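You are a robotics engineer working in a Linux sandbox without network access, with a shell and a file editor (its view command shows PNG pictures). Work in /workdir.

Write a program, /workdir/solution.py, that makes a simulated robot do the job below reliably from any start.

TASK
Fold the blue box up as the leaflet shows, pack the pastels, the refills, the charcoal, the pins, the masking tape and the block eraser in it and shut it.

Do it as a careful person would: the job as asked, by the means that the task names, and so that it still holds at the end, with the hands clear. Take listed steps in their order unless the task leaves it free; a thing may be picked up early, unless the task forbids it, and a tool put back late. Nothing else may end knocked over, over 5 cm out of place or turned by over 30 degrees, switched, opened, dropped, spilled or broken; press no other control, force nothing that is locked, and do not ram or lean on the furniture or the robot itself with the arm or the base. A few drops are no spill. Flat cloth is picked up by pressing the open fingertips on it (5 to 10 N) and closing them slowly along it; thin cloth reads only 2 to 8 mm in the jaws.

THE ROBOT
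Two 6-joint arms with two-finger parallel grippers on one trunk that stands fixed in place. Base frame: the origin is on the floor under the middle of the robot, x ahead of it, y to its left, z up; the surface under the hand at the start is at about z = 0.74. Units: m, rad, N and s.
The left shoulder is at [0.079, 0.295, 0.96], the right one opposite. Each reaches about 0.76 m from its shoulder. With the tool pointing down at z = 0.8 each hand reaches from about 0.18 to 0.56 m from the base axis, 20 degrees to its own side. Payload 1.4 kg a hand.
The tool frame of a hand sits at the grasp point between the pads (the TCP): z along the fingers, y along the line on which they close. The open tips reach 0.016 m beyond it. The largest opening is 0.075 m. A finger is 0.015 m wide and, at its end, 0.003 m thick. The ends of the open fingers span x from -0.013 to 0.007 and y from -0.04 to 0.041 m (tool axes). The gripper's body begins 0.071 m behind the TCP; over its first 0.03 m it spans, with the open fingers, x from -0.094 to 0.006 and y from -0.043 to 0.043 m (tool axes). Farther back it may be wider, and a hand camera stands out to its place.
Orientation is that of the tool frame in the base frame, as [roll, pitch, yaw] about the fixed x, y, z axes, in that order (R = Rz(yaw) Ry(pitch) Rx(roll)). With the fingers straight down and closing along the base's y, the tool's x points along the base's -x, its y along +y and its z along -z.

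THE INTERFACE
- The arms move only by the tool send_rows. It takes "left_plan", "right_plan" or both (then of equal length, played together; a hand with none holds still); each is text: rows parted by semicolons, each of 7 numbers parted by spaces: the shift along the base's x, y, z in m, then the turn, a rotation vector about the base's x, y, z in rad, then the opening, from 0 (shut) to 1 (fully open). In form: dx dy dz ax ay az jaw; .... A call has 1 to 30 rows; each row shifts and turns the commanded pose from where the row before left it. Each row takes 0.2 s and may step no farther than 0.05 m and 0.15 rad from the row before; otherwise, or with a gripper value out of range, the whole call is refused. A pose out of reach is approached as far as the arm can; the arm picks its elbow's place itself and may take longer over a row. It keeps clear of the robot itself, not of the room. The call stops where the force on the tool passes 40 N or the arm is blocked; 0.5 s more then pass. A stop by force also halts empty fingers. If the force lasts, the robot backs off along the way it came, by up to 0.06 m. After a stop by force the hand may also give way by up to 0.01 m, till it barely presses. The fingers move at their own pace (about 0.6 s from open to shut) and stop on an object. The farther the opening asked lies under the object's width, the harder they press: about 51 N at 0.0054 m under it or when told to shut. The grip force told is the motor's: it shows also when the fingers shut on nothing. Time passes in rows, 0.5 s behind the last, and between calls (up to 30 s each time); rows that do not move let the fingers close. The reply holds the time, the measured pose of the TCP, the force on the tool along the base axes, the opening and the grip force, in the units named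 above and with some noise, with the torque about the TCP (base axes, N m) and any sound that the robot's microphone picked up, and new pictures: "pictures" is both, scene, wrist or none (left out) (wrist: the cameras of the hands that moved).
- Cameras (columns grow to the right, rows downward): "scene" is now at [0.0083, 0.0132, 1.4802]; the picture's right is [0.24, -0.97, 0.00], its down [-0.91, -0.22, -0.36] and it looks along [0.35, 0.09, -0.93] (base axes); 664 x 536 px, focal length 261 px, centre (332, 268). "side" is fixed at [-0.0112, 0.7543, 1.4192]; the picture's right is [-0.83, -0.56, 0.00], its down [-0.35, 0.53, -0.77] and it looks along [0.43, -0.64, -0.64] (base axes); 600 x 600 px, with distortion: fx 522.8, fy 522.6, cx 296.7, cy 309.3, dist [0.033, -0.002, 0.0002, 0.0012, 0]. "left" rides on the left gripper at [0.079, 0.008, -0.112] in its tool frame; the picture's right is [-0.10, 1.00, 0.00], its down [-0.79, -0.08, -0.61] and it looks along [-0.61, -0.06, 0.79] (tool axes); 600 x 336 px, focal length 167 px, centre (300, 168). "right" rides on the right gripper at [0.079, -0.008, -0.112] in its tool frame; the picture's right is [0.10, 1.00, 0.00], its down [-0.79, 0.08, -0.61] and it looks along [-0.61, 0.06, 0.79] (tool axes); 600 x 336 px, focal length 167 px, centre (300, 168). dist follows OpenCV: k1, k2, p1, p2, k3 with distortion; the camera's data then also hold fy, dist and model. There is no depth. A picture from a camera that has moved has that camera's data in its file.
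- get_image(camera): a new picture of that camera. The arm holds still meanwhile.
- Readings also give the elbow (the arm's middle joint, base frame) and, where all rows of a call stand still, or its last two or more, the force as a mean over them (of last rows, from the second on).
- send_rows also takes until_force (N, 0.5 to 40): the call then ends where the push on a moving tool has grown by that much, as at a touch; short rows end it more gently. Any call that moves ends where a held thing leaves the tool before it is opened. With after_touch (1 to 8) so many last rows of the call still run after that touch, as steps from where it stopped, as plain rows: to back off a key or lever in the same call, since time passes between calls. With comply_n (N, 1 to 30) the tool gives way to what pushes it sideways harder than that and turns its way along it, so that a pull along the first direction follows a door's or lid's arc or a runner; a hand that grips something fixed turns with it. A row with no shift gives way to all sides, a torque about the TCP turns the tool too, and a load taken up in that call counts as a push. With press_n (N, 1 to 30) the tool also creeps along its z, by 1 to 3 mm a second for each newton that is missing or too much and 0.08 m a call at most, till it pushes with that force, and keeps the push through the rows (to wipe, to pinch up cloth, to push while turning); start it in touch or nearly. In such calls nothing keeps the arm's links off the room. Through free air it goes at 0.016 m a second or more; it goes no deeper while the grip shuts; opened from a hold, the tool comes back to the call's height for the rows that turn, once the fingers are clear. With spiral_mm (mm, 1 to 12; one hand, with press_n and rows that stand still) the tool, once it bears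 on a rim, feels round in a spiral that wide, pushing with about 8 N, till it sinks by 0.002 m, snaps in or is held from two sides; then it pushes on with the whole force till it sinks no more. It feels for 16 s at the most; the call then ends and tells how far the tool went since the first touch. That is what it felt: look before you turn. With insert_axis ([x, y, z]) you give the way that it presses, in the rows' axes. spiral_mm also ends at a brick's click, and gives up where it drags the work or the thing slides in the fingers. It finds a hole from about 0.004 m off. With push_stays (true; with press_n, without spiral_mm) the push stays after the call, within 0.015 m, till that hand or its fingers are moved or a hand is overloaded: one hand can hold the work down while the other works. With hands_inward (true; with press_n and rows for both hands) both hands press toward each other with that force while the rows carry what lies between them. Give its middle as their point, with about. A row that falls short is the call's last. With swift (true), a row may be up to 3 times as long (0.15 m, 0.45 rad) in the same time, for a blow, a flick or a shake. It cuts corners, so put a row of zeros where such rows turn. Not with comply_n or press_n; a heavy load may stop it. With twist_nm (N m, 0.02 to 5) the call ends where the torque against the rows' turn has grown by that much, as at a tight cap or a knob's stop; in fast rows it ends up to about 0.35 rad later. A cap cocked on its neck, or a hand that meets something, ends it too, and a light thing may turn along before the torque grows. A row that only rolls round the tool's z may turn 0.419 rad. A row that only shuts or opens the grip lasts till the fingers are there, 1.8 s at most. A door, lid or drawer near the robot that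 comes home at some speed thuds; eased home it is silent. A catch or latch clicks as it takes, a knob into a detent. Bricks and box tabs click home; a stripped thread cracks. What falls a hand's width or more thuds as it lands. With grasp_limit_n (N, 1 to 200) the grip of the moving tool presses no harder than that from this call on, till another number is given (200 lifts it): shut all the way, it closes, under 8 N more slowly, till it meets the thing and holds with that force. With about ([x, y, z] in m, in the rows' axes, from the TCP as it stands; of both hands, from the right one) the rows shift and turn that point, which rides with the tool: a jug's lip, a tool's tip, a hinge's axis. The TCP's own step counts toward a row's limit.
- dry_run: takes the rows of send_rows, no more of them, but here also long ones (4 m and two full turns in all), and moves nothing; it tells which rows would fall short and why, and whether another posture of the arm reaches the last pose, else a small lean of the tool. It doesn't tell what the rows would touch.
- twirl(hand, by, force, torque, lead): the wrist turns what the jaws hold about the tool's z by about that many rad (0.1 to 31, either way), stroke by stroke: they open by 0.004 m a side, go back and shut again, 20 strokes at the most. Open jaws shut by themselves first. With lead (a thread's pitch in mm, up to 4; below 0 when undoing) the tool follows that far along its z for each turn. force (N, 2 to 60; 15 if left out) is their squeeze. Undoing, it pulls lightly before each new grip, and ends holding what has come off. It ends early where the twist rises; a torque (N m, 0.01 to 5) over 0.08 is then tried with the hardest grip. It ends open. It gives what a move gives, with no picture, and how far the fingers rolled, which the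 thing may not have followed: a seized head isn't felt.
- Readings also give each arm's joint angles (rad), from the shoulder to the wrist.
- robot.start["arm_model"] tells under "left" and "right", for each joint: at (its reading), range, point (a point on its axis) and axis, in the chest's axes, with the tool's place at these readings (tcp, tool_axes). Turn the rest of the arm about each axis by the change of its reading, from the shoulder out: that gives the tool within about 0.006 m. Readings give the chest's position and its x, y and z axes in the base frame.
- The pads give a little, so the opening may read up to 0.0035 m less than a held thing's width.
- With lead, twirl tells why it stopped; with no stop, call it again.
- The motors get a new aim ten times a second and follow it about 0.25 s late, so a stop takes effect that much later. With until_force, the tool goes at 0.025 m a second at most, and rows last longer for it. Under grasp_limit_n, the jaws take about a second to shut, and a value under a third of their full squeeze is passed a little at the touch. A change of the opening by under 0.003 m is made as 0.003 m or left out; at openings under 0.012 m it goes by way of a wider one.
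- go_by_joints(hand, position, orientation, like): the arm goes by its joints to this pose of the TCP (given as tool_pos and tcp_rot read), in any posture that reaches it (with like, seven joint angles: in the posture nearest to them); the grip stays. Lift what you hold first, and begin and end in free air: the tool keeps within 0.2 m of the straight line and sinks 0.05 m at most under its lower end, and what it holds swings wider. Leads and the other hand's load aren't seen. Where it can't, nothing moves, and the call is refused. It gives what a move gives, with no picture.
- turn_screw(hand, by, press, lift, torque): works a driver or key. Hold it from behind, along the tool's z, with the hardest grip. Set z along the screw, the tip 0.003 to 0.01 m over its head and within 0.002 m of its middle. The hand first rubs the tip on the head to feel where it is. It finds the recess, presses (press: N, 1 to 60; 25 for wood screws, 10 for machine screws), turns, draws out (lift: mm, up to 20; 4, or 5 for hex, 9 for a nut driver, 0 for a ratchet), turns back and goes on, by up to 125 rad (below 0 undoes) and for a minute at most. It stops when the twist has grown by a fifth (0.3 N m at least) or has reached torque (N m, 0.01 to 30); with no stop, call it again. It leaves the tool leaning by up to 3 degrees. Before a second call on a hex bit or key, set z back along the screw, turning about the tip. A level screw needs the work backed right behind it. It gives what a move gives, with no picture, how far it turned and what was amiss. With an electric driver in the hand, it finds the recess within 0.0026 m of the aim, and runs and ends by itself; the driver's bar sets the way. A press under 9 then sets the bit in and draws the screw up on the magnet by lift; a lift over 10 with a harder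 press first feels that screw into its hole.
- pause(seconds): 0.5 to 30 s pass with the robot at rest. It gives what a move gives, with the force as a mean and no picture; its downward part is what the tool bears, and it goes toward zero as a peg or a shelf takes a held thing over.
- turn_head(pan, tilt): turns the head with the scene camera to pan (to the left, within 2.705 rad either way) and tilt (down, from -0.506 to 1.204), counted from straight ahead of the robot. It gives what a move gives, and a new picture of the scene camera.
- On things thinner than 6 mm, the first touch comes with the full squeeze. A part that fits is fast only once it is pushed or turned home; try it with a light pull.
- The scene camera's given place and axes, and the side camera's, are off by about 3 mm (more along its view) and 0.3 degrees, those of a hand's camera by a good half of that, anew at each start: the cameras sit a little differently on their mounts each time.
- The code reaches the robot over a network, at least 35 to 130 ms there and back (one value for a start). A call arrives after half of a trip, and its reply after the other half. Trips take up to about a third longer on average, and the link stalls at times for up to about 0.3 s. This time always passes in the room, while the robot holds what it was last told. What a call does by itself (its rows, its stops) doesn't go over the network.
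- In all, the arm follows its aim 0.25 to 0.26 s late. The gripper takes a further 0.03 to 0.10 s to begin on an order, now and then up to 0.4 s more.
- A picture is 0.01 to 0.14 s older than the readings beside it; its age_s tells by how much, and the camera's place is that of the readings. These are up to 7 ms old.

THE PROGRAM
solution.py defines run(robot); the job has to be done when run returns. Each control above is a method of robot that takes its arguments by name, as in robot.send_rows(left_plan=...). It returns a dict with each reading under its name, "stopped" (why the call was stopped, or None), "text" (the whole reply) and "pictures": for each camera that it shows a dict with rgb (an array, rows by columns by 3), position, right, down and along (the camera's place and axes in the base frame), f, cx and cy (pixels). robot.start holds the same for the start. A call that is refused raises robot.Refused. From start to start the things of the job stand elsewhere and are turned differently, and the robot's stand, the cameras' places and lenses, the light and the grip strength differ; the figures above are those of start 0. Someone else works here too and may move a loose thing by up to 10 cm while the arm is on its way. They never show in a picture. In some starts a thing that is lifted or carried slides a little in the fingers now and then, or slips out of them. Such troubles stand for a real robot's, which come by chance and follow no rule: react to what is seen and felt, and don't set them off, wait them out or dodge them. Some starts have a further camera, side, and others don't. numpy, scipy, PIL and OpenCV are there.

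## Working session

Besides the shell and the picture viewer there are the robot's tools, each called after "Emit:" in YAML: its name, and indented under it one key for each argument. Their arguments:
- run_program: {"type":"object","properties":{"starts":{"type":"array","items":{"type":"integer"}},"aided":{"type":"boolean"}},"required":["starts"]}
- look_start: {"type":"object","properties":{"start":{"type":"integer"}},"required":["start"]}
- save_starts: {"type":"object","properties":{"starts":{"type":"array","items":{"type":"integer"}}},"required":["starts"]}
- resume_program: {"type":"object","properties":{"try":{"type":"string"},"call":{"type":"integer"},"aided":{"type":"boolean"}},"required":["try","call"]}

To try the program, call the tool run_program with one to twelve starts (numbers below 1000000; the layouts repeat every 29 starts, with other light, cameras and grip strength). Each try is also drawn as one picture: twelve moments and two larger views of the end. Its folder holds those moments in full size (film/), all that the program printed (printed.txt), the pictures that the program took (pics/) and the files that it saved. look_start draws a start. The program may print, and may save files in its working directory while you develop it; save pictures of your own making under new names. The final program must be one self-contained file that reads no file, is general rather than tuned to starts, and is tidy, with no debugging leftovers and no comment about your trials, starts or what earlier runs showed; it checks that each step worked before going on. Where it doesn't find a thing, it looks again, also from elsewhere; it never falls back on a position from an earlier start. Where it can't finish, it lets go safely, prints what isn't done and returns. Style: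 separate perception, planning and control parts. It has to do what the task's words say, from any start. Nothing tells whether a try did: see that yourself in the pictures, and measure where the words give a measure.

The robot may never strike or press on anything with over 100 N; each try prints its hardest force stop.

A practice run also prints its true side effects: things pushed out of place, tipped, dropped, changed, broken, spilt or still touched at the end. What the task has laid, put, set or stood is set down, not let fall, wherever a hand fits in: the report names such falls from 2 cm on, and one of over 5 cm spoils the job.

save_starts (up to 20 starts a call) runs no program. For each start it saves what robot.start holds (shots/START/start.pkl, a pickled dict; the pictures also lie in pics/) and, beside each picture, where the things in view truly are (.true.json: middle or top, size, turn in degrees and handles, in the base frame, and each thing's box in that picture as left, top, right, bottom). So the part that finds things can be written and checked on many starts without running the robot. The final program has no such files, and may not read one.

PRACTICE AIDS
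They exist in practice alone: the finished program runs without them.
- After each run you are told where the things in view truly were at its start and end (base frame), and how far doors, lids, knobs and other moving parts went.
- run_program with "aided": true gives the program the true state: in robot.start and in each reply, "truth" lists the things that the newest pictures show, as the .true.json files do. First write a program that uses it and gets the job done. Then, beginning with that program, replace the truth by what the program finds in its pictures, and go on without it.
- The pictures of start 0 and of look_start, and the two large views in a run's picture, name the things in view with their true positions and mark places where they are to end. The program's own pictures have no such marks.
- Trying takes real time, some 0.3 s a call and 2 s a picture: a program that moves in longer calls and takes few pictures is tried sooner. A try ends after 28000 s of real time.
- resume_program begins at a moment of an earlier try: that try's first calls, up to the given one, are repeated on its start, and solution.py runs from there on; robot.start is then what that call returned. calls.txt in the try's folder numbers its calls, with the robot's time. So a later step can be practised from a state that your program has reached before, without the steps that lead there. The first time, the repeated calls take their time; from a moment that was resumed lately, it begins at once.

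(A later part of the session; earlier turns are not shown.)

Emit:
run_program:
  starts: [129,130,133,108,109,110,111,112]
  aided: true

```text
start 129: the program ran to its end; ended at 1572 s after 773 calls; force stops 2, the hardest at 40 N; side effects: none; picture: runs/102_start129/film.png
truly, at the start (base frame, m): blue box middle [0.424, -0.102, 0.741], turned -13.0 degrees; pastels middle [0.472, 0.266, 0.753], turned 94.0 degrees; blue box inside top [0.424, -0.1, 0.743], turned -13.0 degrees; refills middle [0.271, -0.377, 0.753], turned -87.0 degrees; charcoal middle [0.387, 0.266, 0.753], turned 84.0 degrees; pins middle [0.356, -0.379, 0.753], turned -97.0 degrees; masking tape middle [0.302, 0.265, 0.754], turned 93.0 degrees; block eraser middle [0.441, -0.381, 0.753], turned -88.0 degrees; blue box left lid wing middle [0.36, 0.111, 0.741], turned to 0.0 degrees (shut 90.0, open 0.0); blue box left back ear middle [0.329, 0.019, 0.741], turned to 0.0 degrees (shut 90.0, open 0.0); blue box lid middle [0.466, 0.083, 0.741], turned to 0.0 degrees (shut 90.0, open 0.0); blue box back wall middle [0.446, -0.007, 0.741], turned to -0.0 degrees (shut 90.0, open 0.0); blue box left front ear middle [0.285, -0.173, 0.741], turned to -0.0 degrees (shut 90.0, open 0.0); blue box left side middle [0.307, -0.075, 0.741], turned to 0.0 degrees (shut 90.0, open 0.0); blue box lid flap middle [0.486, 0.169, 0.741], turned to 0.0 degrees (shut 90.0, open 0.0); felt pad middle [0.387, 0.266, 0.742], turned 90.0 degrees
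truly, at the end (base frame, m): blue box middle [0.367, -0.099, 0.741], turned -1.0 degrees; pastels middle [0.32, -0.071, 0.751], turned 1.0 degrees; blue box inside top [0.367, -0.097, 0.743], turned -1.0 degrees; refills middle [0.407, -0.118, 0.751], turned -2.0 degrees; charcoal middle [0.326, -0.124, 0.751], turned -1.0 degrees; pins middle [0.425, -0.077, 0.751], turned -99.0 degrees; masking tape middle [0.385, -0.065, 0.752], turned 92.0 degrees; block eraser middle [0.41, -0.142, 0.751], turned 1.0 degrees; cork pad middle [0.356, -0.379, 0.742], turned -91.0 degrees; felt pad middle [0.386, 0.28, 0.742], turned 90.0 degrees; blue box wall top middle [0.366, -0.17, 0.789], turned to 85.9 degrees (shut 90.0, open 0.0); blue box left front ear middle [0.298, -0.169, 0.765], turned to 89.6 degrees (shut 90.0, open 0.0); blue box front wall middle [0.366, -0.173, 0.765], turned to 89.4 degrees (shut 90.0, open 0.0); rocker button middle [0.53, -0.53, 0.748], turned -90.0 degrees; blue box inner wall middle [0.366, -0.166, 0.766], turned to 93.2 degrees (shut 90.0, open 0.0); blue box lid flap middle [0.366, -0.162, 0.766], turned to 85.7 degrees (shut 90.0, open 0.0)
truly, parts that move: blue box left lid wing turns from 90 (shut) to 0 (open) degrees: 0 at the start, 0 to 155.6 on the way, 89.9 at the end; blue box left back ear turns from 90 (shut) to 0 (open) degrees: 0 at the start, -23.1 to 156.3 on the way, 89.4 at the end; blue box lid turns from 90 (shut) to 0 (open) degrees: 0 at the start, -0.4 to 94.2 on the way, 94 at the end; blue box back wall turns from 90 (shut) to 0 (open) degrees: -0 at the start, -0.5 to 90.6 on the way, 87.4 at the end; blue box left front ear turns from 90 (shut) to 0 (open) degrees: -0 at the start, -22.7 to 145.8 on the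 way, 89.6 at the end; blue box left side turns from 90 (shut) to 0 (open) degrees: 0 at the start, 0 to 146.4 on the way, 89.6 at the end; blue box lid flap turns from 90 (shut) to 0 (open) degrees: 0 at the start, 0 to 139.4 on the way, 85.7 at the end; blue box inner wall turns from 90 (shut) to 0 (open) degrees: 0 at the start, -20.5 to 121.3 on the way, 93.2 at the end
| 0@12 pi:15 sw:84 | 1@47 pi:10 [Trouble stopped in row 7 (right hand): the force on the tool passed ] pi:12 pi:24 sw:81 | 2@116 <l:83 | 3@118 <l:80 sw:84 | 4@143 pi:18/14 | 5@156 tu:84 | 6@175 tu:84 | 7@196 tu:90 | 8@214 tu:90 | 9@246 pi:17/20 pi:23 cr:43,42/61,44/26 tu:59/50,1/63,97/43 cr:41,43/54,26/14 [Trouble stopped in row 2 (right hand): the force on the tool passed ] tu:88,107/81,38/98 pr:90 | 10@444 pi:16 sw:71 | 11@478 pi:16 sw:91 | 12@526 pi:17 sw:90 | 13@561 pas:+1+1 y2 | 14@581 ref:+2+0 y2 | 15@603 cha:+7+1 y2 | 16@623 pin:-3-0 y0 | 17@641 mas:+4-0 y0 | 18@660 blo:+2+4 y0 | 19@682 <l:92 | 20@685 <l:90 | 21@687 | 22@689 li:13 pu:38 | 23@730 cl:97,84/93 pr:92 | END@772 t=1572 cpu=118

start 130: the program ran to its end; ended at 2034 s after 943 calls; force stops 4, the hardest at 51 N; side effects: none; picture: runs/102_start130/film.png
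truly, at the start (base frame, m): blue box middle [0.481, 0.011, 0.741], turned 3.0 degrees; pastels middle [0.65, 0.409, 0.753], turned 94.0 degrees; blue box inside top [0.481, 0.013, 0.743], turned 3.0 degrees; refills middle [0.379, -0.25, 0.753], turned -91.0 degrees; charcoal middle [0.565, 0.409, 0.753], turned 84.0 degrees; pins middle [0.464, -0.258, 0.753], turned -101.0 degrees; masking tape middle [0.48, 0.41, 0.754], turned 93.0 degrees; block eraser middle [0.549, -0.266, 0.753], turned -92.0 degrees; felt pad middle [0.565, 0.409, 0.742], turned 90.0 degrees; cork pad middle [0.464, -0.258, 0.742], turned -95.0 degrees; blue box lid flap middle [0.466, 0.289, 0.741], turned to 0.0 degrees (shut 90.0, open 0.0); blue box left lid wing middle [0.361, 0.198, 0.741], turned to 0.0 degrees (shut 90.0, open 0.0); blue box left front ear middle [0.367, -0.096, 0.741], turned to -0.0 degrees (shut 90.0, open 0.0); rocker button middle [0.63, -0.43, 0.748], turned -90.0 degrees; blue box lid middle [0.47, 0.201, 0.741], turned to 0.0 degrees (shut 90.0, open 0.0); square button middle [0.63, -0.485, 0.748], turned -90.0 degrees
truly, at the end (base frame, m): blue box middle [0.466, -0.103, 0.741], turned 3.0 degrees; pastels middle [0.422, -0.081, 0.751], turned -177.0 degrees; blue box inside top [0.466, -0.101, 0.743], turned 3.0 degrees; refills middle [0.521, -0.114, 0.751], turned 10.0 degrees; charcoal middle [0.427, -0.132, 0.751], turned 3.0 degrees; pins middle [0.528, -0.074, 0.751], turned -98.0 degrees; masking tape middle [0.484, -0.067, 0.752], turned 97.0 degrees; block eraser middle [0.512, -0.138, 0.751], turned -170.0 degrees; cork pad middle [0.464, -0.258, 0.742], turned -95.0 degrees; blue box left front ear middle [0.403, -0.178, 0.765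], turned to 89.6 degrees (shut 90.0, open 0.0); felt pad middle [0.567, 0.409, 0.742], turned 90.0 degrees; blue box wall top middle [0.471, -0.174, 0.789], turned to 79.5 degrees (shut 90.0, open 0.0); blue box front wall middle [0.471, -0.177, 0.765], turned to 89.5 degrees (shut 90.0, open 0.0); blue box inner wall middle [0.47, -0.17, 0.767], turned to 99.4 degrees (shut 90.0, open 0.0); blue box lid flap middle [0.47, -0.166, 0.764], turned to 84.8 degrees (shut 90.0, open 0.0); blue box left side middle [0.37, -0.109, 0.765], turned to 89.7 degrees (shut 90.0, open 0.0)
truly, parts that move: blue box lid flap turns from 90 (shut) to 0 (open) degrees: 0 at the start, 0 to 143.6 on the way, 84.8 at the end; blue box left lid wing turns from 90 (shut) to 0 (open) degrees: 0 at the start, 0 to 153.8 on the way, 89.1 at the end; blue box left front ear turns from 90 (shut) to 0 (open) degrees: -0 at the start, -11.9 to 145.6 on the way, 89.6 at the end; blue box lid turns from 90 (shut) to 0 (open) degrees: 0 at the start, -1.2 to 95.1 on the way, 94.9 at the end; blue box left back ear turns from 90 (shut) to 0 (open) degrees: 0 at the start, -12.2 to 156.4 on the way, 89.4 at the end; blue box front wall turns from 90 (shut) to 0 (open) degrees: -0 at the start, -0.3 to 92.3 on the way, 89.5 at the end; blue box wall top turns from 90 (shut) to 0 (open) degrees: -0 at the start, -7.9 to 108.6 on the way, 79.5 at the end; blue box inner wall turns from 90 (shut) to 0 (open) degrees: 0 at the start, -13.6 to 111.4 on the way, 99.4 at the end
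| 0@12 pi:21 sw:82 | 1@78 pi:17 sw:84 | 2@122 <l:81 | 3@125 <l:83 | 4@128 pi:16/13 pi:28/24 | 5@152 tu:84 | 6@172 tu:84 | 7@193 tu:91 | 8@222 tu:89 | 9@249 cr:42,48/57,35/25 tu:56/51,19/50,85/57 cr:46,48,19 tu:58/52,9/50,102/63 [Trouble stopped in row 10 (right hand): the force on the tool passed] cr:44,11/35,43/16 cr:54/50,21/47,36/15 [Trouble stopped in row 16 (right hand): the force on the tool passed] tu:56/51,9/36,79/55 cr:41,59/52,16/23 tu:89,84/80,16/98 pr:89 | 10@571 pi:17 sw:75 | 11@603 pi:20 sw:89 | 12@639 [Trouble stopped in row 10 (left hand): the force on the tool passed ] pi:13 [Trouble stopped in row 10 (left hand): the force on the tool passed ] pi:27 sw:93 | 13@692 [Slipped stopped in row 3 (left hand): the held thing left the tool; ] pas:+5-1 y0 | 14@727 ref:+4-1 y0 | 15@746 [Trouble the charcoal is no longer between the fingers] cha:+3+1 y0 | 16@772 pin:+4+1 y0 | 17@791 mas:+6-0 y0 | 18@810 blo:+0+2 y4 | 19@830 <l:90 | 20@833 <l:93 | 21@835 blo:-2+3 y1 blo:+2+3 y2 [Trouble no hand gets at the refills] [Trouble no hand gets at the refills] [Trouble no hand gets at the refills] | 22@871 li:12 pu:39 | 23@905 cl:98/87,84/95 pr:91/95 | END@942 t=2034 cpu=243

start 133: the program ran to its end; ended at 1499 s after 691 calls; force stops 0; side effects: none; picture: runs/102_start133/film.png
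truly, at the start (base frame, m): blue box middle [0.427, -0.032, 0.741], turned -19.0 degrees; pastels middle [0.414, 0.355, 0.753], turned -94.0 degrees; blue box inside top [0.427, -0.031, 0.743], turned -19.0 degrees; refills middle [0.405, -0.332, 0.753], turned 138.0 degrees; charcoal middle [0.499, 0.342, 0.753], turned -104.0 degrees; pins middle [0.343, -0.391, 0.753], turned 127.0 degrees; masking tape middle [0.583, 0.33, 0.754], turned -95.0 degrees; block eraser middle [0.281, -0.45, 0.753], turned 137.0 degrees; blue box left front ear middle [0.281, -0.088, 0.741], turned to -0.0 degrees (shut 90.0, open 0.0); blue box left back ear middle [0.344, 0.098, 0.741], turned to 0.0 degrees (shut 90.0, open 0.0); blue box inner wall middle [0.378, -0.175, 0.741], turned to 0.0 degrees (shut 90.0, open 0.0); blue box wall top middle [0.386, -0.15, 0.741], turned to -0.0 degrees (shut 90.0, open 0.0); blue box front wall middle [0.395, -0.125, 0.741], turned to -0.0 degrees (shut 90.0, open 0.0); blue box left lid wing middle [0.385, 0.186, 0.741], turned to 0.0 degrees (shut 90.0, open 0.0); blue box left side middle [0.313, 0.006, 0.741], turned to 0.0 degrees (shut 90.0, open 0.0); blue box back wall middle [0.458, 0.06, 0.741], turned to -0.0 degrees (shut 90.0, open 0.0)
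truly, at the end (base frame, m): blue box middle [0.382, -0.089, 0.741], turned -1.0 degrees; pastels middle [0.337, -0.061, 0.751], turned 0.0 degrees; blue box inside top [0.382, -0.087, 0.743], turned -1.0 degrees; refills middle [0.423, -0.107, 0.751], turned 178.0 degrees; charcoal middle [0.342, -0.115, 0.751], turned -1.0 degrees; pins middle [0.44, -0.065, 0.751], turned 127.0 degrees; masking tape middle [0.4, -0.055, 0.752], turned 26.0 degrees; block eraser middle [0.425, -0.133, 0.751], turned 1.0 degrees; cork pad middle [0.344, -0.391, 0.742], turned 134.0 degrees; blue box left front ear middle [0.312, -0.158, 0.765], turned to 89.6 degrees (shut 90.0, open 0.0); felt pad middle [0.499, 0.342, 0.742], turned -98.0 degrees; blue box wall top middle [0.38, -0.16, 0.789], turned to 77.1 degrees (shut 90.0, open 0.0); rocker button middle [0.53, -0.48, 0.748], turned -90.0 degrees; square button middle [0.53, -0.535, 0.748], turned -90.0 degrees; blue box front wall middle [0.38, -0.163, 0.765], turned to 89.6 degrees (shut 90.0, open 0.0); blue box inner wall middle [0.38, -0.156, 0.767], turned to 101.8 degrees (shut 90.0, open 0.0)
truly, parts that move: blue box left front ear turns from 90 (shut) to 0 (open) degrees: -0 at the start, -20.6 to 145.1 on the way, 89.6 at the end; blue box left back ear turns from 90 (shut) to 0 (open) degrees: 0 at the start, -20.9 to 155.9 on the way, 89.4 at the end; blue box inner wall turns from 90 (shut) to 0 (open) degrees: 0 at the start, -14 to 111.6 on the way, 101.8 at the end; blue box wall top turns from 90 (shut) to 0 (open) degrees: -0 at the start, -7.1 to 109 on the way, 77.1 at the end; blue box front wall turns from 90 (shut) to 0 (open) degrees: -0 at the start, -1.1 to 90.7 on the way, 89.6 at the end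; blue box left lid wing turns from 90 (shut) to 0 (open) degrees: 0 at the start, 0 to 151.4 on the way, 88 at the end; blue box left side turns from 90 (shut) to 0 (open) degrees: 0 at the start, 0 to 145.5 on the way, 88.8 at the end; blue box back wall turns from 90 (shut) to 0 (open) degrees: -0 at the start, -0.9 to 90.6 on the way, 87.4 at the end
| 0@12 pi:14 pi:24 sw:85 | 1@58 pi:17 sw:85 | 2@99 <l:83 | 3@102 <l:83 | 4@105 pi:17/11 pi:29/21 | 5@127 tu:84 | 6@147 tu:85 | 7@165 tu:89 | 8@182 tu:89 | 9@200 cr:45,71/55,4/27 tu:57/51,17/57,94/55 cr:38,52/60,24/14 tu:88,81,86/99 pr:90 | 10@355 pi:20 sw:76 | 11@387 pi:17 sw:89 | 12@434 pi:18 sw:89 | 13@469 pas:+4+0 y0 | 14@488 ref:+3+0 y2 | 15@507 cha:+7+0 y0 | 16@526 pin:-2-0 y0 | 17@546 mas:+3+0 y0 | 18@566 blo:+2+2 y2 | 19@587 <l:89 | 20@590 <l:88 | 21@592 | 22@616 li:13 pu:38 | 23@649 cl:97,83/94 pr:85/94 FAILED t=1499 cpu=129

start 108: the program ran to its end; ended at 1544 s after 718 calls; force stops 0; side effects: none; picture: runs/102_start108/film.png
truly, at the start (base frame, m): blue box middle [0.445, -0.019, 0.741], turned 13.0 degrees; pastels middle [0.34, 0.435, 0.753], turned -110.0 degrees; blue box inside top [0.444, -0.017, 0.743], turned 13.0 degrees; refills middle [0.597, -0.294, 0.753], turned 91.0 degrees; charcoal middle [0.418, 0.401, 0.753], turned -120.0 degrees; pins middle [0.512, -0.291, 0.753], turned 81.0 degrees; masking tape middle [0.495, 0.366, 0.754], turned -111.0 degrees; block eraser middle [0.427, -0.287, 0.753], turned 90.0 degrees; blue box lid middle [0.401, 0.167, 0.741], turned to 0.0 degrees (shut 90.0, open 0.0); blue box left front ear middle [0.351, -0.143, 0.741], turned to -0.0 degrees (shut 90.0, open 0.0); blue box left side middle [0.328, -0.046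, 0.741], turned to 0.0 degrees (shut 90.0, open 0.0); blue box left lid wing middle [0.294, 0.144, 0.741], turned to 0.0 degrees (shut 90.0, open 0.0); blue box lid flap middle [0.381, 0.252, 0.741], turned to 0.0 degrees (shut 90.0, open 0.0); blue box back wall middle [0.422, 0.077, 0.741], turned to -0.0 degrees (shut 90.0, open 0.0); blue box left back ear middle [0.306, 0.049, 0.741], turned to 0.0 degrees (shut 90.0, open 0.0); blue box right lid wing middle [0.507, 0.195, 0.741], turned to 0.0 degrees (shut 90.0, open 0.0)
truly, at the end (base frame, m): blue box middle [0.369, -0.098, 0.741], turned -2.0 degrees; pastels middle [0.324, -0.07, 0.751], turned 178.0 degrees; blue box inside top [0.369, -0.096, 0.743], turned -2.0 degrees; refills middle [0.41, -0.114, 0.751], turned -2.0 degrees; charcoal middle [0.328, -0.121, 0.751], turned 178.0 degrees; pins middle [0.432, -0.074, 0.751], turned 140.0 degrees; masking tape middle [0.387, -0.063, 0.752], turned -113.0 degrees; block eraser middle [0.409, -0.145, 0.751], turned 178.0 degrees; felt pad middle [0.418, 0.401, 0.742], turned -114.0 degrees; blue box wall top middle [0.367, -0.169, 0.789], turned to 83.3 degrees (shut 90.0, open 0.0); blue box left front ear middle [0.299, -0.167, 0.765], turned to 89.6 degrees (shut 90.0, open 0.0); blue box front wall middle [0.367, -0.172, 0.765], turned to 89.4 degrees (shut 90.0, open 0.0); blue box inner wall middle [0.367, -0.165, 0.766], turned to 95.8 degrees (shut 90.0, open 0.0); blue box lid flap middle [0.367, -0.161, 0.764], turned to 85.1 degrees (shut 90.0, open 0.0); cork pad middle [0.512, -0.291, 0.742], turned 87.0 degrees; blue box right front ear middle [0.434, -0.171, 0.765], turned to 89.6 degrees (shut 90.0, open 0.0)
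truly, parts that move: blue box lid turns from 90 (shut) to 0 (open) degrees: 0 at the start, -0.5 to 94.7 on the way, 94.5 at the end; blue box left front ear turns from 90 (shut) to 0 (open) degrees: -0 at the start, -20.3 to 145.5 on the way, 89.6 at the end; blue box left side turns from 90 (shut) to 0 (open) degrees: 0 at the start, 0 to 145.4 on the way, 89.1 at the end; blue box left lid wing turns from 90 (shut) to 0 (open) degrees: 0 at the start, 0 to 153.7 on the way, 89.3 at the end; blue box lid flap turns from 90 (shut) to 0 (open) degrees: 0 at the start, 0 to 144.5 on the way, 85.1 at the end; blue box back wall turns from 90 (shut) to 0 (open) degrees: -0 at the start, -1 to 90.6 on the way, 87.4 at the end; blue box left back ear turns from 90 (shut) to 0 (open) degrees: 0 at the start, -20.6 to 156.7 on the way, 89.4 at the end; blue box right lid wing turns from 90 (shut) to 0 (open) degrees: 0 at the start, 0 to 154.2 on the way, 89.7 at the end
| 0@12 pi:20 sw:84 | 1@91 pi:17 sw:81 | 2@123 <l:82 | 3@125 <l:80 sw:86 | 4@147 pi:13/8 pi:20/14 | 5@170 tu:84 | 6@189 tu:84 | 7@207 tu:91 | 8@225 tu:88 | 9@246 pi:16 pi:18 [Trouble row 2 (row 2: the arm would meet the robot's body; short by ] cr:46/36,1,43/27 [Trouble the inner wall is not between the fingers] cr:34,1,22 cr:46,62/45,6/26 tu:88,80,13/100 pr:90 | 10@392 pi:19 sw:74 | 11@435 pi:18 sw:89 | 12@472 pi:18 sw:92 | 13@508 pas:+3+0 y0 | 14@526 ref:-0+2 y0 | 15@544 cha:+6+1 y0 | 16@566 pin:+2+2 y0 | 17@584 mas:+3+1 y0 | 18@603 blo:-1-2 y0 | 19@622 <l:90 | 20@625 <l:91 | 21@627 blo:-2-1 y2 blo:-2-1 y2 blo:-1-2 y2 | 22@644 li:12 pu:38 | 23@677 cl:91,91 pr:89/94 FAILED t=1544 cpu=182

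start 109: the program ran to its end; ended at 1830 s after 850 calls; force stops 0; side effects: none; picture: runs/102_start109/film.png
truly, at the start (base frame, m): blue box middle [0.435, -0.014, 0.741], turned -5.0 degrees; pastels middle [0.509, 0.404, 0.753], turned -108.0 degrees; blue box inside top [0.435, -0.012, 0.743], turned -5.0 degrees; refills middle [0.446, -0.318, 0.753], turned -82.0 degrees; charcoal middle [0.588, 0.373, 0.753], turned -118.0 degrees; pins middle [0.531, -0.312, 0.753], turned -92.0 degrees; masking tape middle [0.667, 0.341, 0.754], turned -109.0 degrees; block eraser middle [0.616, -0.306, 0.753], turned -83.0 degrees; blue box left lid wing middle [0.344, 0.189, 0.741], turned to 0.0 degrees (shut 90.0, open 0.0); blue box left front ear middle [0.306, -0.102, 0.741], turned to -0.0 degrees (shut 90.0, open 0.0); blue box left back ear middle [0.325, 0.094, 0.741], turned to 0.0 degrees (shut 90.0, open 0.0); blue box lid middle [0.453, 0.176, 0.741], turned to 0.0 degrees (shut 90.0, open 0.0); blue box wall top middle [0.424, -0.138, 0.741], turned to -0.0 degrees (shut 90.0, open 0.0); blue box inner wall middle [0.421, -0.164, 0.741], turned to 0.0 degrees (shut 90.0, open 0.0); blue box front wall middle [0.426, -0.111, 0.741], turned to -0.0 degrees (shut 90.0, open 0.0); blue box left side middle [0.316, -0.002, 0.741], turned to 0.0 degrees (shut 90.0, open 0.0)
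truly, at the end (base frame, m): blue box middle [0.386, -0.09, 0.741], turned 6.0 degrees; pastels middle [0.336, -0.069, 0.751], turned -174.0 degrees; blue box inside top [0.385, -0.089, 0.743], turned 6.0 degrees; refills middle [0.429, -0.1, 0.751], turned 7.0 degrees; charcoal middle [0.346, -0.126, 0.751], turned -173.0 degrees; pins middle [0.439, -0.063, 0.751], turned -85.0 degrees; masking tape middle [0.398, -0.055, 0.752], turned -107.0 degrees; block eraser middle [0.432, -0.122, 0.751], turned -173.0 degrees; blue box left front ear middle [0.326, -0.168, 0.765], turned to 89.6 degrees (shut 90.0, open 0.0); blue box wall top middle [0.393, -0.161, 0.789], turned to 81.1 degrees (shut 90.0, open 0.0); blue box front wall middle [0.394, -0.164, 0.765], turned to 89.5 degrees (shut 90.0, open 0.0); blue box inner wall middle [0.393, -0.157, 0.766], turned to 98.0 degrees (shut 90.0, open 0.0); blue box lid flap middle [0.392, -0.153, 0.764], turned to 85.7 degrees (shut 90.0, open 0.0); cork pad middle [0.531, -0.312, 0.742], turned -86.0 degrees; rocker button middle [0.58, -0.43, 0.748], turned -90.0 degrees; square button middle [0.58, -0.485, 0.748], turned -90.0 degrees
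truly, parts that move: blue box left lid wing turns from 90 (shut) to 0 (open) degrees: 0 at the start, 0 to 151.3 on the way, 87.8 at the end; blue box left front ear turns from 90 (shut) to 0 (open) degrees: -0 at the start, -25.4 to 145.7 on the way, 89.6 at the end; blue box left back ear turns from 90 (shut) to 0 (open) degrees: 0 at the start, -25.7 to 156.1 on the way, 89.4 at the end; blue box lid turns from 90 (shut) to 0 (open) degrees: 0 at the start, -0.4 to 94.1 on the way, 94.1 at the end; blue box wall top turns from 90 (shut) to 0 (open) degrees: -0 at the start, -7.2 to 100.3 on the way, 81.1 at the end; blue box inner wall turns from 90 (shut) to 0 (open) degrees: 0 at the start, -19.5 to 116.5 on the way, 98 at the end; blue box front wall turns from 90 (shut) to 0 (open) degrees: -0 at the start, -0.3 to 91.1 on the way, 89.5 at the end; blue box left side turns from 90 (shut) to 0 (open) degrees: 0 at the start, 0 to 147.3 on the way, 88.9 at the end
| 0@12 pi:13 pi:26 sw:84 | 1@73 pi:14 pi:25 sw:82 | 2@119 <l:82 | 3@124 <l:83 | 4@127 pi:20/13 | 5@138 tu:86 | 6@165 tu:83 | 7@184 tu:90 | 8@203 tu:90 | 9@230 pi:18/22 cr:46,69/50,3/26 tu:53,34/53,70/51 cr:45,51/55,17/12 [Trouble the inner wall does not come home] tu:58/51,-3/56,102/45 cr:48,44/51,17/9 tu:57/52,6/38,99/69 cr:40,62/53,14/25 tu:89,97/79,86/100 pr:90 | 10@527 pi:20 sw:74 | 11@562 pi:20 sw:88 | 12@608 pi:19 sw:87 | 13@643 pas:+1+1 y2 | 14@662 ref:+3-0 y0 | 15@682 [Trouble the charcoal is no longer between the fingers] cha:+2-2 y6 | 16@707 pin:-3-3 y0 | 17@727 mas:+2-1 y0 | 18@746 blo:+1+3 y2 | 19@764 <l:88 | 20@767 <l:87 | 21@769 | 22@771 li:13 pu:38 | 23@808 cl:94,87/93 pr:92 | END@849 t=1830 cpu=221

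start 110: the program ran to its end; ended at 2153 s after 1027 calls; force stops 1, the hardest at 43 N; side effects: none; picture: runs/102_start110/film.png
truly, at the start (base frame, m): blue box middle [0.426, -0.134, 0.741], turned 4.0 degrees; pastels middle [0.297, 0.326, 0.753], turned -86.0 degrees; blue box inside top [0.425, -0.132, 0.743], turned 4.0 degrees; refills middle [0.337, -0.394, 0.753], turned -95.0 degrees; charcoal middle [0.382, 0.326, 0.753], turned -96.0 degrees; pins middle [0.421, -0.408, 0.753], turned -105.0 degrees; masking tape middle [0.467, 0.327, 0.754], turned -87.0 degrees; block eraser middle [0.505, -0.422, 0.753], turned -96.0 degrees; blue box inner wall middle [0.436, -0.284, 0.741], turned to 0.0 degrees (shut 90.0, open 0.0); blue box wall top middle [0.434, -0.258, 0.741], turned to -0.0 degrees (shut 90.0, open 0.0); blue box left front ear middle [0.313, -0.242, 0.741], turned to -0.0 degrees (shut 90.0, open 0.0); blue box front wall middle [0.432, -0.231, 0.741], turned to -0.0 degrees (shut 90.0, open 0.0); cork pad middle [0.421, -0.408, 0.742], turned -99.0 degrees; blue box left lid wing middle [0.303, 0.052, 0.741], turned to 0.0 degrees (shut 90.0, open 0.0); blue box left side middle [0.306, -0.142, 0.741], turned to 0.0 degrees (shut 90.0, open 0.0); blue box right front ear middle [0.552, -0.225, 0.741], turned to -0.0 degrees (shut 90.0, open 0.0)
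truly, at the end (base frame, m): blue box middle [0.364, -0.1, 0.741], turned -3.0 degrees; pastels middle [0.319, -0.073, 0.751], turned 0.0 degrees; blue box inside top [0.364, -0.099, 0.743], turned -3.0 degrees; refills middle [0.405, -0.12, 0.751], turned -3.0 degrees; charcoal middle [0.321, -0.127, 0.751], turned -4.0 degrees; pins middle [0.42, -0.079, 0.751], turned -108.0 degrees; masking tape middle [0.381, -0.065, 0.752], turned -91.0 degrees; block eraser middle [0.407, -0.146, 0.751], turned 1.0 degrees; felt pad middle [0.382, 0.326, 0.742], turned -90.0 degrees; cork pad middle [0.421, -0.408, 0.742], turned -99.0 degrees; blue box wall top middle [0.361, -0.171, 0.789], turned to 85.5 degrees (shut 90.0, open 0.0); blue box left front ear middle [0.293, -0.168, 0.765], turned to 89.6 degrees (shut 90.0, open 0.0); blue box front wall middle [0.361, -0.175, 0.765], turned to 89.4 degrees (shut 90.0, open 0.0); rocker button middle [0.53, -0.53, 0.748], turned -90.0 degrees; blue box inner wall middle [0.361, -0.168, 0.766], turned to 93.6 degrees (shut 90.0, open 0.0); blue box lid flap middle [0.361, -0.163, 0.763], turned to 85.3 degrees (shut 90.0, open 0.0)
truly, parts that move: blue box inner wall turns from 90 (shut) to 0 (open) degrees: 0 at the start, -27.4 to 111.2 on the way, 93.6 at the end; blue box wall top turns from 90 (shut) to 0 (open) degrees: -0 at the start, -5.3 to 109 on the way, 85.5 at the end; blue box left front ear turns from 90 (shut) to 0 (open) degrees: -0 at the start, -19.1 to 146.2 on the way, 89.6 at the end; blue box front wall turns from 90 (shut) to 0 (open) degrees: -0 at the start, -0.3 to 90.9 on the way, 89.4 at the end; blue box left lid wing turns from 90 (shut) to 0 (open) degrees: 0 at the start, 0 to 149.1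 on the way, 87.8 at the end; blue box left side turns from 90 (shut) to 0 (open) degrees: 0 at the start, 0 to 144.9 on the way, 89.7 at the end; blue box right front ear turns from 90 (shut) to 0 (open) degrees: -0 at the start, -17.1 to 145.9 on the way, 89.6 at the end; blue box lid turns from 90 (shut) to 0 (open) degrees: 0 at the start, -0.7 to 94.6 on the way, 94.5 at the end
| 0@12 pi:15 sw:86 | 1@45 pi:8 pi:22 sw:83 | 2@97 <l:83 | 3@100 <l:84 | 4@103 pi:20/13 | 5@114 tu:84 | 6@133 tu:85 | 7@152 tu:90 | 8@171 tu:90 | 9@189 pi:21 cr:42,71/54,8/28 tu:56/51,20/57,93/57 cr:45/39,13/57,59/18 tu:54,19/55,93/58 cr:41,50/54,22/17 tu:55/51,22/55,98/57 cr:42,47/59,24/10 tu:55/52,34/57,77/56 cr:46/39,6/60,56/6 tu:51,89/60,13/50 cr:37,69/61,-1/7 [Trouble stopped in row 2 (right hand): the force on the tool passed ] tu:93/90,114/80,42/99 pr:89 | 10@680 pi:19 sw:73 | 11@712 pi:11 pi:24 sw:87 | 12@769 pi:17 sw:89 | 13@803 pas:+2-1 y1 | 14@822 ref:+3+0 y1 | 15@843 cha:+4-3 y1 | 16@861 pin:-5-1 y0 | 17@880 mas:-0+1 y0 | 18@898 blo:+3+4 y3 | 19@918 <l:87 | 20@924 <l:89 | 21@927 | 22@951 li:13 pu:39 | 23@987 cl:95,86/94 pr:92 | END@1026 t=2153 cpu=162

start 111: the program ran to its end; ended at 1408 s after 708 calls; force stops 2, the hardest at 42 N; side effects: none; picture: runs/102_start111/film.png
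truly, at the start (base frame, m): blue box middle [0.503, -0.121, 0.741], turned 17.0 degrees; pastels middle [0.437, 0.319, 0.753], turned -79.0 degrees; blue box inside top [0.503, -0.119, 0.743], turned 17.0 degrees; refills middle [0.508, -0.483, 0.753], turned 55.0 degrees; charcoal middle [0.521, 0.328, 0.753], turned -89.0 degrees; pins middle [0.442, -0.43, 0.753], turned 45.0 degrees; masking tape middle [0.606, 0.338, 0.754], turned -80.0 degrees; block eraser middle [0.375, -0.377, 0.753], turned 54.0 degrees; blue box left side middle [0.388, -0.156, 0.741], turned to 0.0 degrees (shut 90.0, open 0.0); blue box left front ear middle [0.417, -0.251, 0.741], turned to -0.0 degrees (shut 90.0, open 0.0); blue box left back ear middle [0.36, -0.063, 0.741], turned to 0.0 degrees (shut 90.0, open 0.0); blue box front wall middle [0.532, -0.215, 0.741], turned to -0.0 degrees (shut 90.0, open 0.0); blue box wall top middle [0.539, -0.24, 0.741], turned to -0.0 degrees (shut 90.0, open 0.0); blue box back wall middle [0.475, -0.027, 0.741], turned to -0.0 degrees (shut 90.0, open 0.0); blue box inner wall middle [0.547, -0.266, 0.741], turned to 0.0 degrees (shut 90.0, open 0.0); blue box left lid wing middle [0.342, 0.032, 0.741], turned to 0.0 degrees (shut 90.0, open 0.0)
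truly, at the end (base frame, m): blue box middle [0.376, -0.08, 0.741], turned -1.0 degrees; pastels middle [0.333, -0.052, 0.751], turned -1.0 degrees; blue box inside top [0.376, -0.078, 0.743], turned -1.0 degrees; refills middle [0.416, -0.097, 0.751], turned 0.0 degrees; charcoal middle [0.337, -0.107, 0.751], turned -1.0 degrees; pins middle [0.437, -0.06, 0.751], turned 105.0 degrees; block eraser middle [0.419, -0.123, 0.751], turned 176.0 degrees; cork pad middle [0.441, -0.431, 0.742], turned 51.0 degrees; blue box left front ear middle [0.308, -0.15, 0.765], turned to 89.6 degrees (shut 90.0, open 0.0); blue box wall top middle [0.376, -0.151, 0.789], turned to 76.0 degrees (shut 90.0, open 0.0); felt pad middle [0.523, 0.336, 0.742], turned -87.0 degrees; blue box front wall middle [0.376, -0.154, 0.765], turned to 89.6 degrees (shut 90.0, open 0.0); blue box inner wall middle [0.376, -0.147, 0.767], turned to 102.9 degrees (shut 90.0, open 0.0); blue box lid flap middle [0.376, -0.143, 0.764], turned to 85.2 degrees (shut 90.0, open 0.0); blue box right front ear middle [0.443, -0.152, 0.765], turned to 89.6 degrees (shut 90.0, open 0.0); blue box left side middle [0.28, -0.079, 0.765], turned to 89.6 degrees (shut 90.0, open 0.0)
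truly, parts that move: blue box left side turns from 90 (shut) to 0 (open) degrees: 0 at the start, 0 to 146.8 on the way, 89.6 at the end; blue box left front ear turns from 90 (shut) to 0 (open) degrees: -0 at the start, -24.4 to 146.1 on the way, 89.6 at the end; blue box left back ear turns from 90 (shut) to 0 (open) degrees: 0 at the start, -24.8 to 156.1 on the way, 89.4 at the end; blue box front wall turns from 90 (shut) to 0 (open) degrees: -0 at the start, -0.3 to 91.9 on the way, 89.6 at the end; blue box wall top turns from 90 (shut) to 0 (open) degrees: -0 at the start, -7.1 to 88.9 on the way, 76 at the end; blue box back wall turns from 90 (shut) to 0 (open) degrees: -0 at the start, -4.9 to 90.6 on the way, 87.5 at the end; blue box inner wall turns from 90 (shut) to 0 (open) degrees: 0 at the start, 0 to 110.8 on the way, 102.9 at the end; blue box left lid wing turns from 90 (shut) to 0 (open) degrees: 0 at the start, 0 to 152.1 on the way, 88.3 at the end
| 0@12 pi:15 sw:85 | 1@90 [Trouble stopped in row 10 (right hand): the force on the tool passed] pi:13 [Trouble stopped in row 10 (right hand): the force on the tool passed] pi:25 sw:85 | 2@152 <l:80 sw:88 | 3@174 <l:89/84 | 4@176 pi:21/12 | 5@190 tu:85 | 6@211 tu:84 | 7@232 tu:89 | 8@252 tu:89 | 9@273 pi:19 cr:49,60/47,11/25 tu:91,47/79,61/100 pr:91 | 10@374 pi:18 sw:74 | 11@406 pi:21 sw:88 | 12@453 pi:20 sw:89 | 13@488 [Trouble no sign of the pastels] pas:+8+1 y1 pas:+5+1 y1 | 14@517 ref:-1+1 y3 | 15@536 cha:+7-1 y2 | 16@566 pin:-1-2 y0 | 17@586 mas:+1+1 y0 | 18@604 blo:+3+5 y0 | 19@623 <l:90 | 20@626 <l:89 | 21@628 | 22@630 [Trouble row 1 (row 1: the arm can't take that pose from this posture] li:12 pu:38 | 23@666 cl:94,87/94 pr:87/94 FAILED t=1408 cpu=124

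start 112: the program ran to its end; ended at 1587 s after 777 calls; force stops 0; side effects: none; picture: runs/102_start112/film.png
truly, at the start (base frame, m): blue box middle [0.453, -0.115, 0.741], turned -3.0 degrees; pastels middle [0.511, 0.247, 0.753], turned -99.0 degrees; blue box inside top [0.453, -0.114, 0.743], turned -3.0 degrees; refills middle [0.317, -0.465, 0.753], turned -101.0 degrees; charcoal middle [0.594, 0.228, 0.753], turned -109.0 degrees; pins middle [0.4, -0.487, 0.753], turned -111.0 degrees; masking tape middle [0.677, 0.209, 0.754], turned -100.0 degrees; block eraser middle [0.482, -0.508, 0.753], turned -102.0 degrees; cork pad middle [0.4, -0.487, 0.742], turned -105.0 degrees; blue box lid flap middle [0.466, 0.163, 0.741], turned to 0.0 degrees (shut 90.0, open 0.0); blue box left lid wing middle [0.352, 0.082, 0.741], turned to 0.0 degrees (shut 90.0, open 0.0); felt pad middle [0.594, 0.228, 0.742], turned -103.0 degrees; blue box left front ear middle [0.329, -0.21, 0.741], turned to -0.0 degrees (shut 90.0, open 0.0); blue box inner wall middle [0.447, -0.266, 0.741], turned to 0.0 degrees (shut 90.0, open 0.0); blue box lid middle [0.462, 0.075, 0.741], turned to 0.0 degrees (shut 90.0, open 0.0); blue box wall top middle [0.448, -0.24, 0.741], turned to -0.0 degrees (shut 90.0, open 0.0)
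truly, at the end (base frame, m): blue box middle [0.366, -0.086, 0.741], turned -1.0 degrees; pastels middle [0.323, -0.064, 0.751], turned 0.0 degrees; blue box inside top [0.366, -0.084, 0.743], turned -1.0 degrees; refills middle [0.407, -0.107, 0.751], turned -1.0 degrees; charcoal middle [0.323, -0.117, 0.751], turned -1.0 degrees; pins middle [0.424, -0.063, 0.751], turned -112.0 degrees; masking tape middle [0.381, -0.052, 0.752], turned -101.0 degrees; block eraser middle [0.409, -0.132, 0.751], turned 2.0 degrees; cork pad middle [0.4, -0.486, 0.742], turned -104.0 degrees; blue box wall top middle [0.365, -0.157, 0.789], turned to 80.5 degrees (shut 90.0, open 0.0); blue box left front ear middle [0.297, -0.155, 0.765], turned to 89.6 degrees (shut 90.0, open 0.0); blue box front wall middle [0.365, -0.16, 0.765], turned to 89.5 degrees (shut 90.0, open 0.0); blue box inner wall middle [0.365, -0.153, 0.767], turned to 98.5 degrees (shut 90.0, open 0.0); blue box lid flap middle [0.365, -0.148, 0.767], turned to 86.0 degrees (shut 90.0, open 0.0); blue box right front ear middle [0.432, -0.158, 0.765], turned to 89.6 degrees (shut 90.0, open 0.0); blue box left side middle [0.27, -0.084, 0.765], turned to 89.6 degrees (shut 90.0, open 0.0)
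truly, parts that move: blue box lid flap turns from 90 (shut) to 0 (open) degrees: 0 at the start, 0 to 145.1 on the way, 86 at the end; blue box left lid wing turns from 90 (shut) to 0 (open) degrees: 0 at the start, 0 to 153.2 on the way, 88.6 at the end; blue box left front ear turns from 90 (shut) to 0 (open) degrees: -0 at the start, -25.4 to 146 on the way, 89.6 at the end; blue box inner wall turns from 90 (shut) to 0 (open) degrees: 0 at the start, -17.3 to 111.4 on the way, 98.5 at the end; blue box lid turns from 90 (shut) to 0 (open) degrees: 0 at the start, -0.3 to 94.1 on the way, 93.7 at the end; blue box wall top turns from 90 (shut) to 0 (open) degrees: -0 at the start, -6.6 to 102.3 on the way, 80.5 at the end; blue box front wall turns from 90 (shut) to 0 (open) degrees: -0 at the start, -0.2 to 90.8 on the way, 89.5 at the end; blue box left side turns from 90 (shut) to 0 (open) degrees: 0 at the start, 0 to 147.3 on the way, 89.6 at the end
| 0@12 pi:20 sw:84 | 1@68 pi:17 sw:83 | 2@100 <l:83 | 3@106 <l:82 | 4@108 pi:20/12 | 5@120 tu:84 | 6@141 tu:84 | 7@160 tu:90 | 8@177 tu:89 | 9@195 pi:20 cr:45/41,10/54,71/29 tu:56/52,12/55,98/56 cr:45/40,11/56,60/18 tu:56/52,17/54,93/57 cr:47/41,7/57,57/13 tu:89,69/79,86/100 pr:89 | 10@445 pi:21 sw:76 | 11@479 pi:12 pi:23 sw:89 | 12@528 pi:17 sw:90 | 13@571 pas:+5-4 y1 | 14@590 ref:+2-1 y3 | 15@609 cha:+3-4 y3 | 16@630 pin:-2-1 y0 | 17@650 mas:+1+0 y0 | 18@668 blo:+2+3 y1 | 19@687 <l:89 | 20@690 <l:89 | 21@692 blo:+2+5 y1 | 22@700 li:13 pu:39 | 23@735 cl:95,87/93 pr:91 | END@776 t=1587 cpu=122
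```

```bash
cd /workdir; cat d2/tr.sh; ls runs | tail -10; W=190 bash d2/tr.sh 102_start112 195 445 'Tuck|HEARD|=>|Press|TROUBLE|STOP|FORCE'
```

```text
# tr.sh run from to [grep]
awk -v a=$2 -v b=$3 '{n=substr($1,2)+0} n>=a&&n<=b' /workdir/runs/$1/trace.txt | sed 's/  */ /g; s/_strip//; s/pinch_up/pi/; s/measure:[0-9]*/meas/; s/\.0\b//g' | grep -E "${4:-.}" | cut -c1-${W:-210}
100_start104
101_start105
102_start108
102_start109
102_start110
102_start111
102_start112
102_start129
102_start130
102_start133
#195 => @177 turn_ear ('far back ear', 157) box 373,-119,-7 (err 0.8,-4.5,0.4) fbe=89/89
#207 => @195 pi ('inner',) box 385,-98,-8 (err 3.7,0.3,0.5) inn=20/21
#222 STOP crack:2597 stopped in row 18 (right hand): the held thing left the tool; the commanded pose is now the measured
#234 => @207 crack () box 389,-99,-8 (err 5.9,-0.9,-0.1) fro=45/41 top=10/54 inn=71/29
#234 Tuck room 20 hand=right cost=0 tilt=10 hold 0,50 
#288 => @234 tuck () box 388,-99,-8 (err 5,-0.6,-0.1) fro=56/52 top=12/55 inn=98/56
#303 STOP crack:2597 stopped in row 18 (right hand): the held thing left the tool; the commanded pose is now the measured
#314 => @288 crack () box 392,-102,-8 (err 5.1,-0.7,0.1) fro=45/40 top=11/56 inn=60/18
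#314 Tuck room 20 hand=right cost=0 tilt=10 hold 0,50 
#372 => @314 tuck () box 389,-103,-8 (err 2.5,-2.3,-0.2) fro=56/52 top=17/54 inn=93/57
#387 STOP crack:2599 stopped in row 2 (right hand): the held thing left the tool; the commanded pose is now the measured 
#398 => @372 crack () box 394,-104,-8 (err 3.6,-1.1,-0) fro=47/41 top=7/57 inn=57/13
#398 Tuck room 20 hand=right cost=0 tilt=10 hold 0,50 
#415 HEARD click, click
#433 => @398 tuck () box 391,-104,-8 (err 0.7,-3.2,0.6) fro=89/90 top=69/79 inn=86/100 !nfe=84/90 !ffe=80/90
#433 Press room 20 hand=right cost=0 tilt=0 
#445 => @433 press_home (-69, 60, 24) box 392,-104,-8 (err 2.3,-3.3,0.8) fro=89/89 !ffe=83/90
```

```bash
cd /workdir; diff <(sed -n '/^def tuck_strip/,/^def hold_front/p' src_bak_093/h_skills.py) <(sed -n '/^def tuck_strip/,/^def hold_front/p' src/h_skills.py); sed -n '/^class Tuck/,/^class WallGrip/p' src_bak_093/e_planning.py; W=190 bash d2/tr.sh 102_start130 830 875 '.'
```

```text
5,8c5,13
<     cell.approach(hand, way.start().shifted(0, -10, 50))
<     cell.place(hand, way.start())
<     cell.go(hand, *way.raising(), step=12)
<     cell.go(hand, *way.rolling(), step=12, dwell=2)
---
>     if is_upright(cell.box.angles):
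>         cell.approach(hand, way.clamp(86).opened(37))
>         cell.place(hand, way.clamp(14).opened(37))
>     else:
>         cell.rig.clicks = 0
>         cell.approach(hand, way.start().shifted(0, -10, 50))
>         cell.place(hand, way.start())
>         cell.go(hand, *way.raising(), step=12)
>         cell.go(hand, *way.rolling(), step=12, dwell=2)
11c16
<     for grip in (15, 22):
---
>     for grip in (13, 17, 10, 15):       # sliding down, the fingers draw the tabs into their slots
13,15c18,20
<             cell.shut(hand, way.clamp(26), 9)
<             cell.shut(hand, way.clamp(26, 5), grip)
<             cell.go(hand, way.clamp(24, grip + 4), way.clamp(20, grip + 7), step=2, dwell=2)
---
>             cell.release(hand, way.clamp(17), way.clamp(27), way.clamp(27))
>             cell.shut(hand, way.clamp(27), grip)
>             cell.sink(hand, way.clamp(16, 1.4 * grip + 2))
19,24c24,30
< def press_wall_top(cell, offset):
<     way = prepare(cell, wall_presses(offset))
<     cell.approach(way.hand, way.pose(HOVER + 20))
<     cell.place(way.hand, way.pose(60))
<     cell.go(way.hand, way.pose(49), way.pose(49), way.pose(press=28), step=4)
<     cell.go(way.hand, way.pose(), way.pose(HOVER + 20))
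---
> def press_home(cell, v, start, force):
>     way = prepare(cell, presses(v))
>     cell.approach(way.hand, way.pose(HOVER + 25))
>     cell.place(way.hand, way.pose(start))
>     cell.sink(way.hand, way.pose(50, 6))
>     cell.sink(way.hand, way.pose(press=force))
>     cell.go(way.hand, way.pose(start), way.pose(HOVER + 25), step=20)
class Tuck(Way):
    """Rolls the front wall up and its inner wall over, and presses the tabs into the floor."""
    tilt: float
    OFFSET, ROLL = -8, 57

    def pose(self, point, gap, roll, force=(0, 0)):
        """The leading finger on a point."""
        return hand_at(np.r_[self.OFFSET, point], 0, self.tilt, roll, gap, np.r_[0, force], [0, gap / 2, TIP[2]])

    def behind(self, point, push=0):
        """The trailing finger on a point."""
        return self.pose(point + OPEN * direction(self.ROLL), OPEN, self.ROLL, (push, 0))

    def over(self, total):
        """The leading finger on the inner wall, the three creases adding up to a total."""
        push, press = (np.interp(total, [158, 180, 205, 230], values) for values in ([5, 4, 3, 1], [0, -3, -4, -4]))
        point = (-69, 52) + 33 * direction(180 - total) + CARD / 2 * direction(270 - total)
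        span = point - (-77, 32)
        roll = np.clip(heading(span), 0, self.ROLL)
        return self.pose(point, span[0] / cos(roll), roll, (push, press))

    def clamp(self, height, press=0):
        return self.pose((-66, height), 9.5, -1, (0, -press)).opened(0)

    def start(self):
        return self.behind((-140, 14))

    def raising(self):
        return [self.behind(point, push) for point, push in (
            ((-114, 13), 0), ((-99, 23), 2), ((-88, 31), 4), ((-77, 34), 5))]

    def rolling(self):
        return [self.over(total) for total in np.linspace(130, 230, 6)] + [
            self.pose((-51, 16), 25, -1), self.pose((-56, 13), 19.5, -1)]

    def keys(self):
        return [self.start().shifted(0, -10, 50), self.start(), *self.raising(), *self.rolling()[::2],
                self.clamp(86)]


@dataclass
class WallPress(Way):
    """Presses on the top of the front wall with the shut fingers."""
    offset: float
    tilt: float

    def pose(self, height=50, press=0):
        return hand_at([self.offset, -69.5, height], 0, self.tilt, 0, 0, -press * Z)

    def keys(self):
        return [self.pose(HOVER + 20), self.pose()]


@dataclass
class WallGrip(Way):
#830 see stow:2766 r 171/184 box 462,-74,4 (err -3.6,3.8,0.2) !top=91/82 !nfe=85/90 
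#830 item r block eraser 507,-112,742 y0 in 42,-41 y-4 true 512,-118,743 y6 t0
#830 => @813 stow block eraser +0+2 y4
#830 STEP 19 check the near lid wing
#833 see meas l 171/188 box 462,-75,4 (err -3.6,3.1,0.2) nw=90/89 s1.00
#833 => @830 <lambda> () box 462,-75,4 (err -3.6,3.1,0.2) nw=90/89
#833 STEP 20 check the far lid wing
#835 see meas l 220/231 box 464,-76,4 (err -1.7,1.5,-0.1) fw=93/92 s1.00
#835 => @833 <lambda> () box 464,-76,4 (err -1.7,1.5,-0.1) fw=93/92
#835 STEP 21 check the contents
#837 see look_inside:2416 l 168/185 box 464,-76,5 (err -1.7,1.6,0.7) !top=93/82 !nfe=84/90 
#837 item l pastels 422,-56,742 y6 in -40,24 y1 true 422,-57,742 y-176 t0
#837 item l refills 512,-92,742 y2 in 47,-19 y-3 true 512,-93,743 y4 t0
#837 item l charcoal 419,-107,742 y4 in -48,-26 y-1 true 427,-106,743 y4 t0
#837 item l pins 528,-48,742 y0 in 66,23 y-5 true 528,-50,742 y-97 t0
#837 item l masking tape 483,-40,742 y0 in 22,35 y-5 true 483,-42,743 y98 t0
#837 item l block eraser 515,-122,742 y8 in 46,-49 y3 true 512,-118,743 y6 t0
#837 Stow room 20 hand=right cost=15 turn=270 tilt=10 grasp 90 t0 r-4 s10 
#840 item r block eraser 508,-113,742 y4 in 40,-40 y-1 true 512,-118,743 y6 t0
#840 => @837 stow block eraser -2+3 y1
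#843 see look_inside:2416 l 175/185 box 464,-77,5 (err -2.2,1.2,0.7) !top=93/82 !nfe=85/90 
#843 item l pastels 421,-56,742 y6 in -41,25 y1 true 422,-57,742 y-176 t0
#843 item l refills 510,-90,742 y0 in 45,-17 y-5 true 512,-93,743 y4 t0
#843 item l charcoal 417,-105,742 y4 in -49,-24 y-1 true 427,-106,743 y4 t0
#843 item l pins 525,-48,742 y0 in 63,24 y-5 true 528,-50,742 y-97 t0
#843 item l masking tape 481,-40,742 y0 in 20,36 y-5 true 483,-42,743 y98 t0
#843 item l block eraser 512,-120,742 y10 in 45,-47 y5 true 512,-118,743 y6 t0
#843 Stow room 20 hand=right cost=14 turn=270 tilt=10 grasp 90 t0 r-8 s22 
#846 item r block eraser 508,-111,742 y-2 in 41,-38 y-7 true 512,-118,743 y6 t0
#855 see stow:2759 r 98/127 box 463,-78,4 (err -3.1,0.4,-0) !top=93/82 !nfe=85/90 
#860 see stow:2766 r 125/125 box 463,-78,4 (err -3.1,1.2,-0) !top=93/82 
#860 item r block eraser 510,-115,742 y6 in 44,-40 y2 true 512,-113,743 y-169 t0
#860 => @843 stow block eraser +2+3 y2
#863 see look_inside:2416 l 169/183 box 464,-78,4 (err -2.3,1.2,0.5) !top=93/82 
#863 item l pastels 421,-55,742 y4 in -41,26 y-0 true 422,-57,742 y-176 t0
#863 item l refills 518,-86,742 y6 in 53,-13 y2 true 521,-88,743 y9 t0
#863 item l charcoal 422,-106,742 y4 in -44,-25 y-0 true 427,-107,743 y3 t0
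#863 item l pins 525,-49,742 y0 in 63,24 y-4 true 528,-50,742 y-97 t0
#863 item l masking tape 481,-41,742 y0 in 20,36 y-4 true 483,-43,743 y97 t0
#863 item l block eraser 511,-111,742 y8 in 44,-37 y4 true 512,-113,743 y-169 t0
#863 TROUBLE Trouble no hand gets at the refills
#867 item s refills 514,-82,742 y6 in 50,-8 y2 true 521,-88,743 y9 t0
#867 TROUBLE Trouble no hand gets at the refills
#869 item s refills 513,-83,742 y4 in 49,-9 y-0 true 521,-88,743 y9 t0
#869 TROUBLE Trouble no hand gets at the refills
#871 item s refills 514,-83,742 y4 in 50,-9 y-0 true 521,-88,743 y9 t0
#871 STEP 22 raise the back wall
#871 LidLift room 20 hand=left cost=0 tilt=25 
#873 see hold_front_wall:2650 r 224/229 box 463,-78,4 (err -3.3,0.9,-0) !top=93/82 !nfe=83/90 !ffe=84/90 
```

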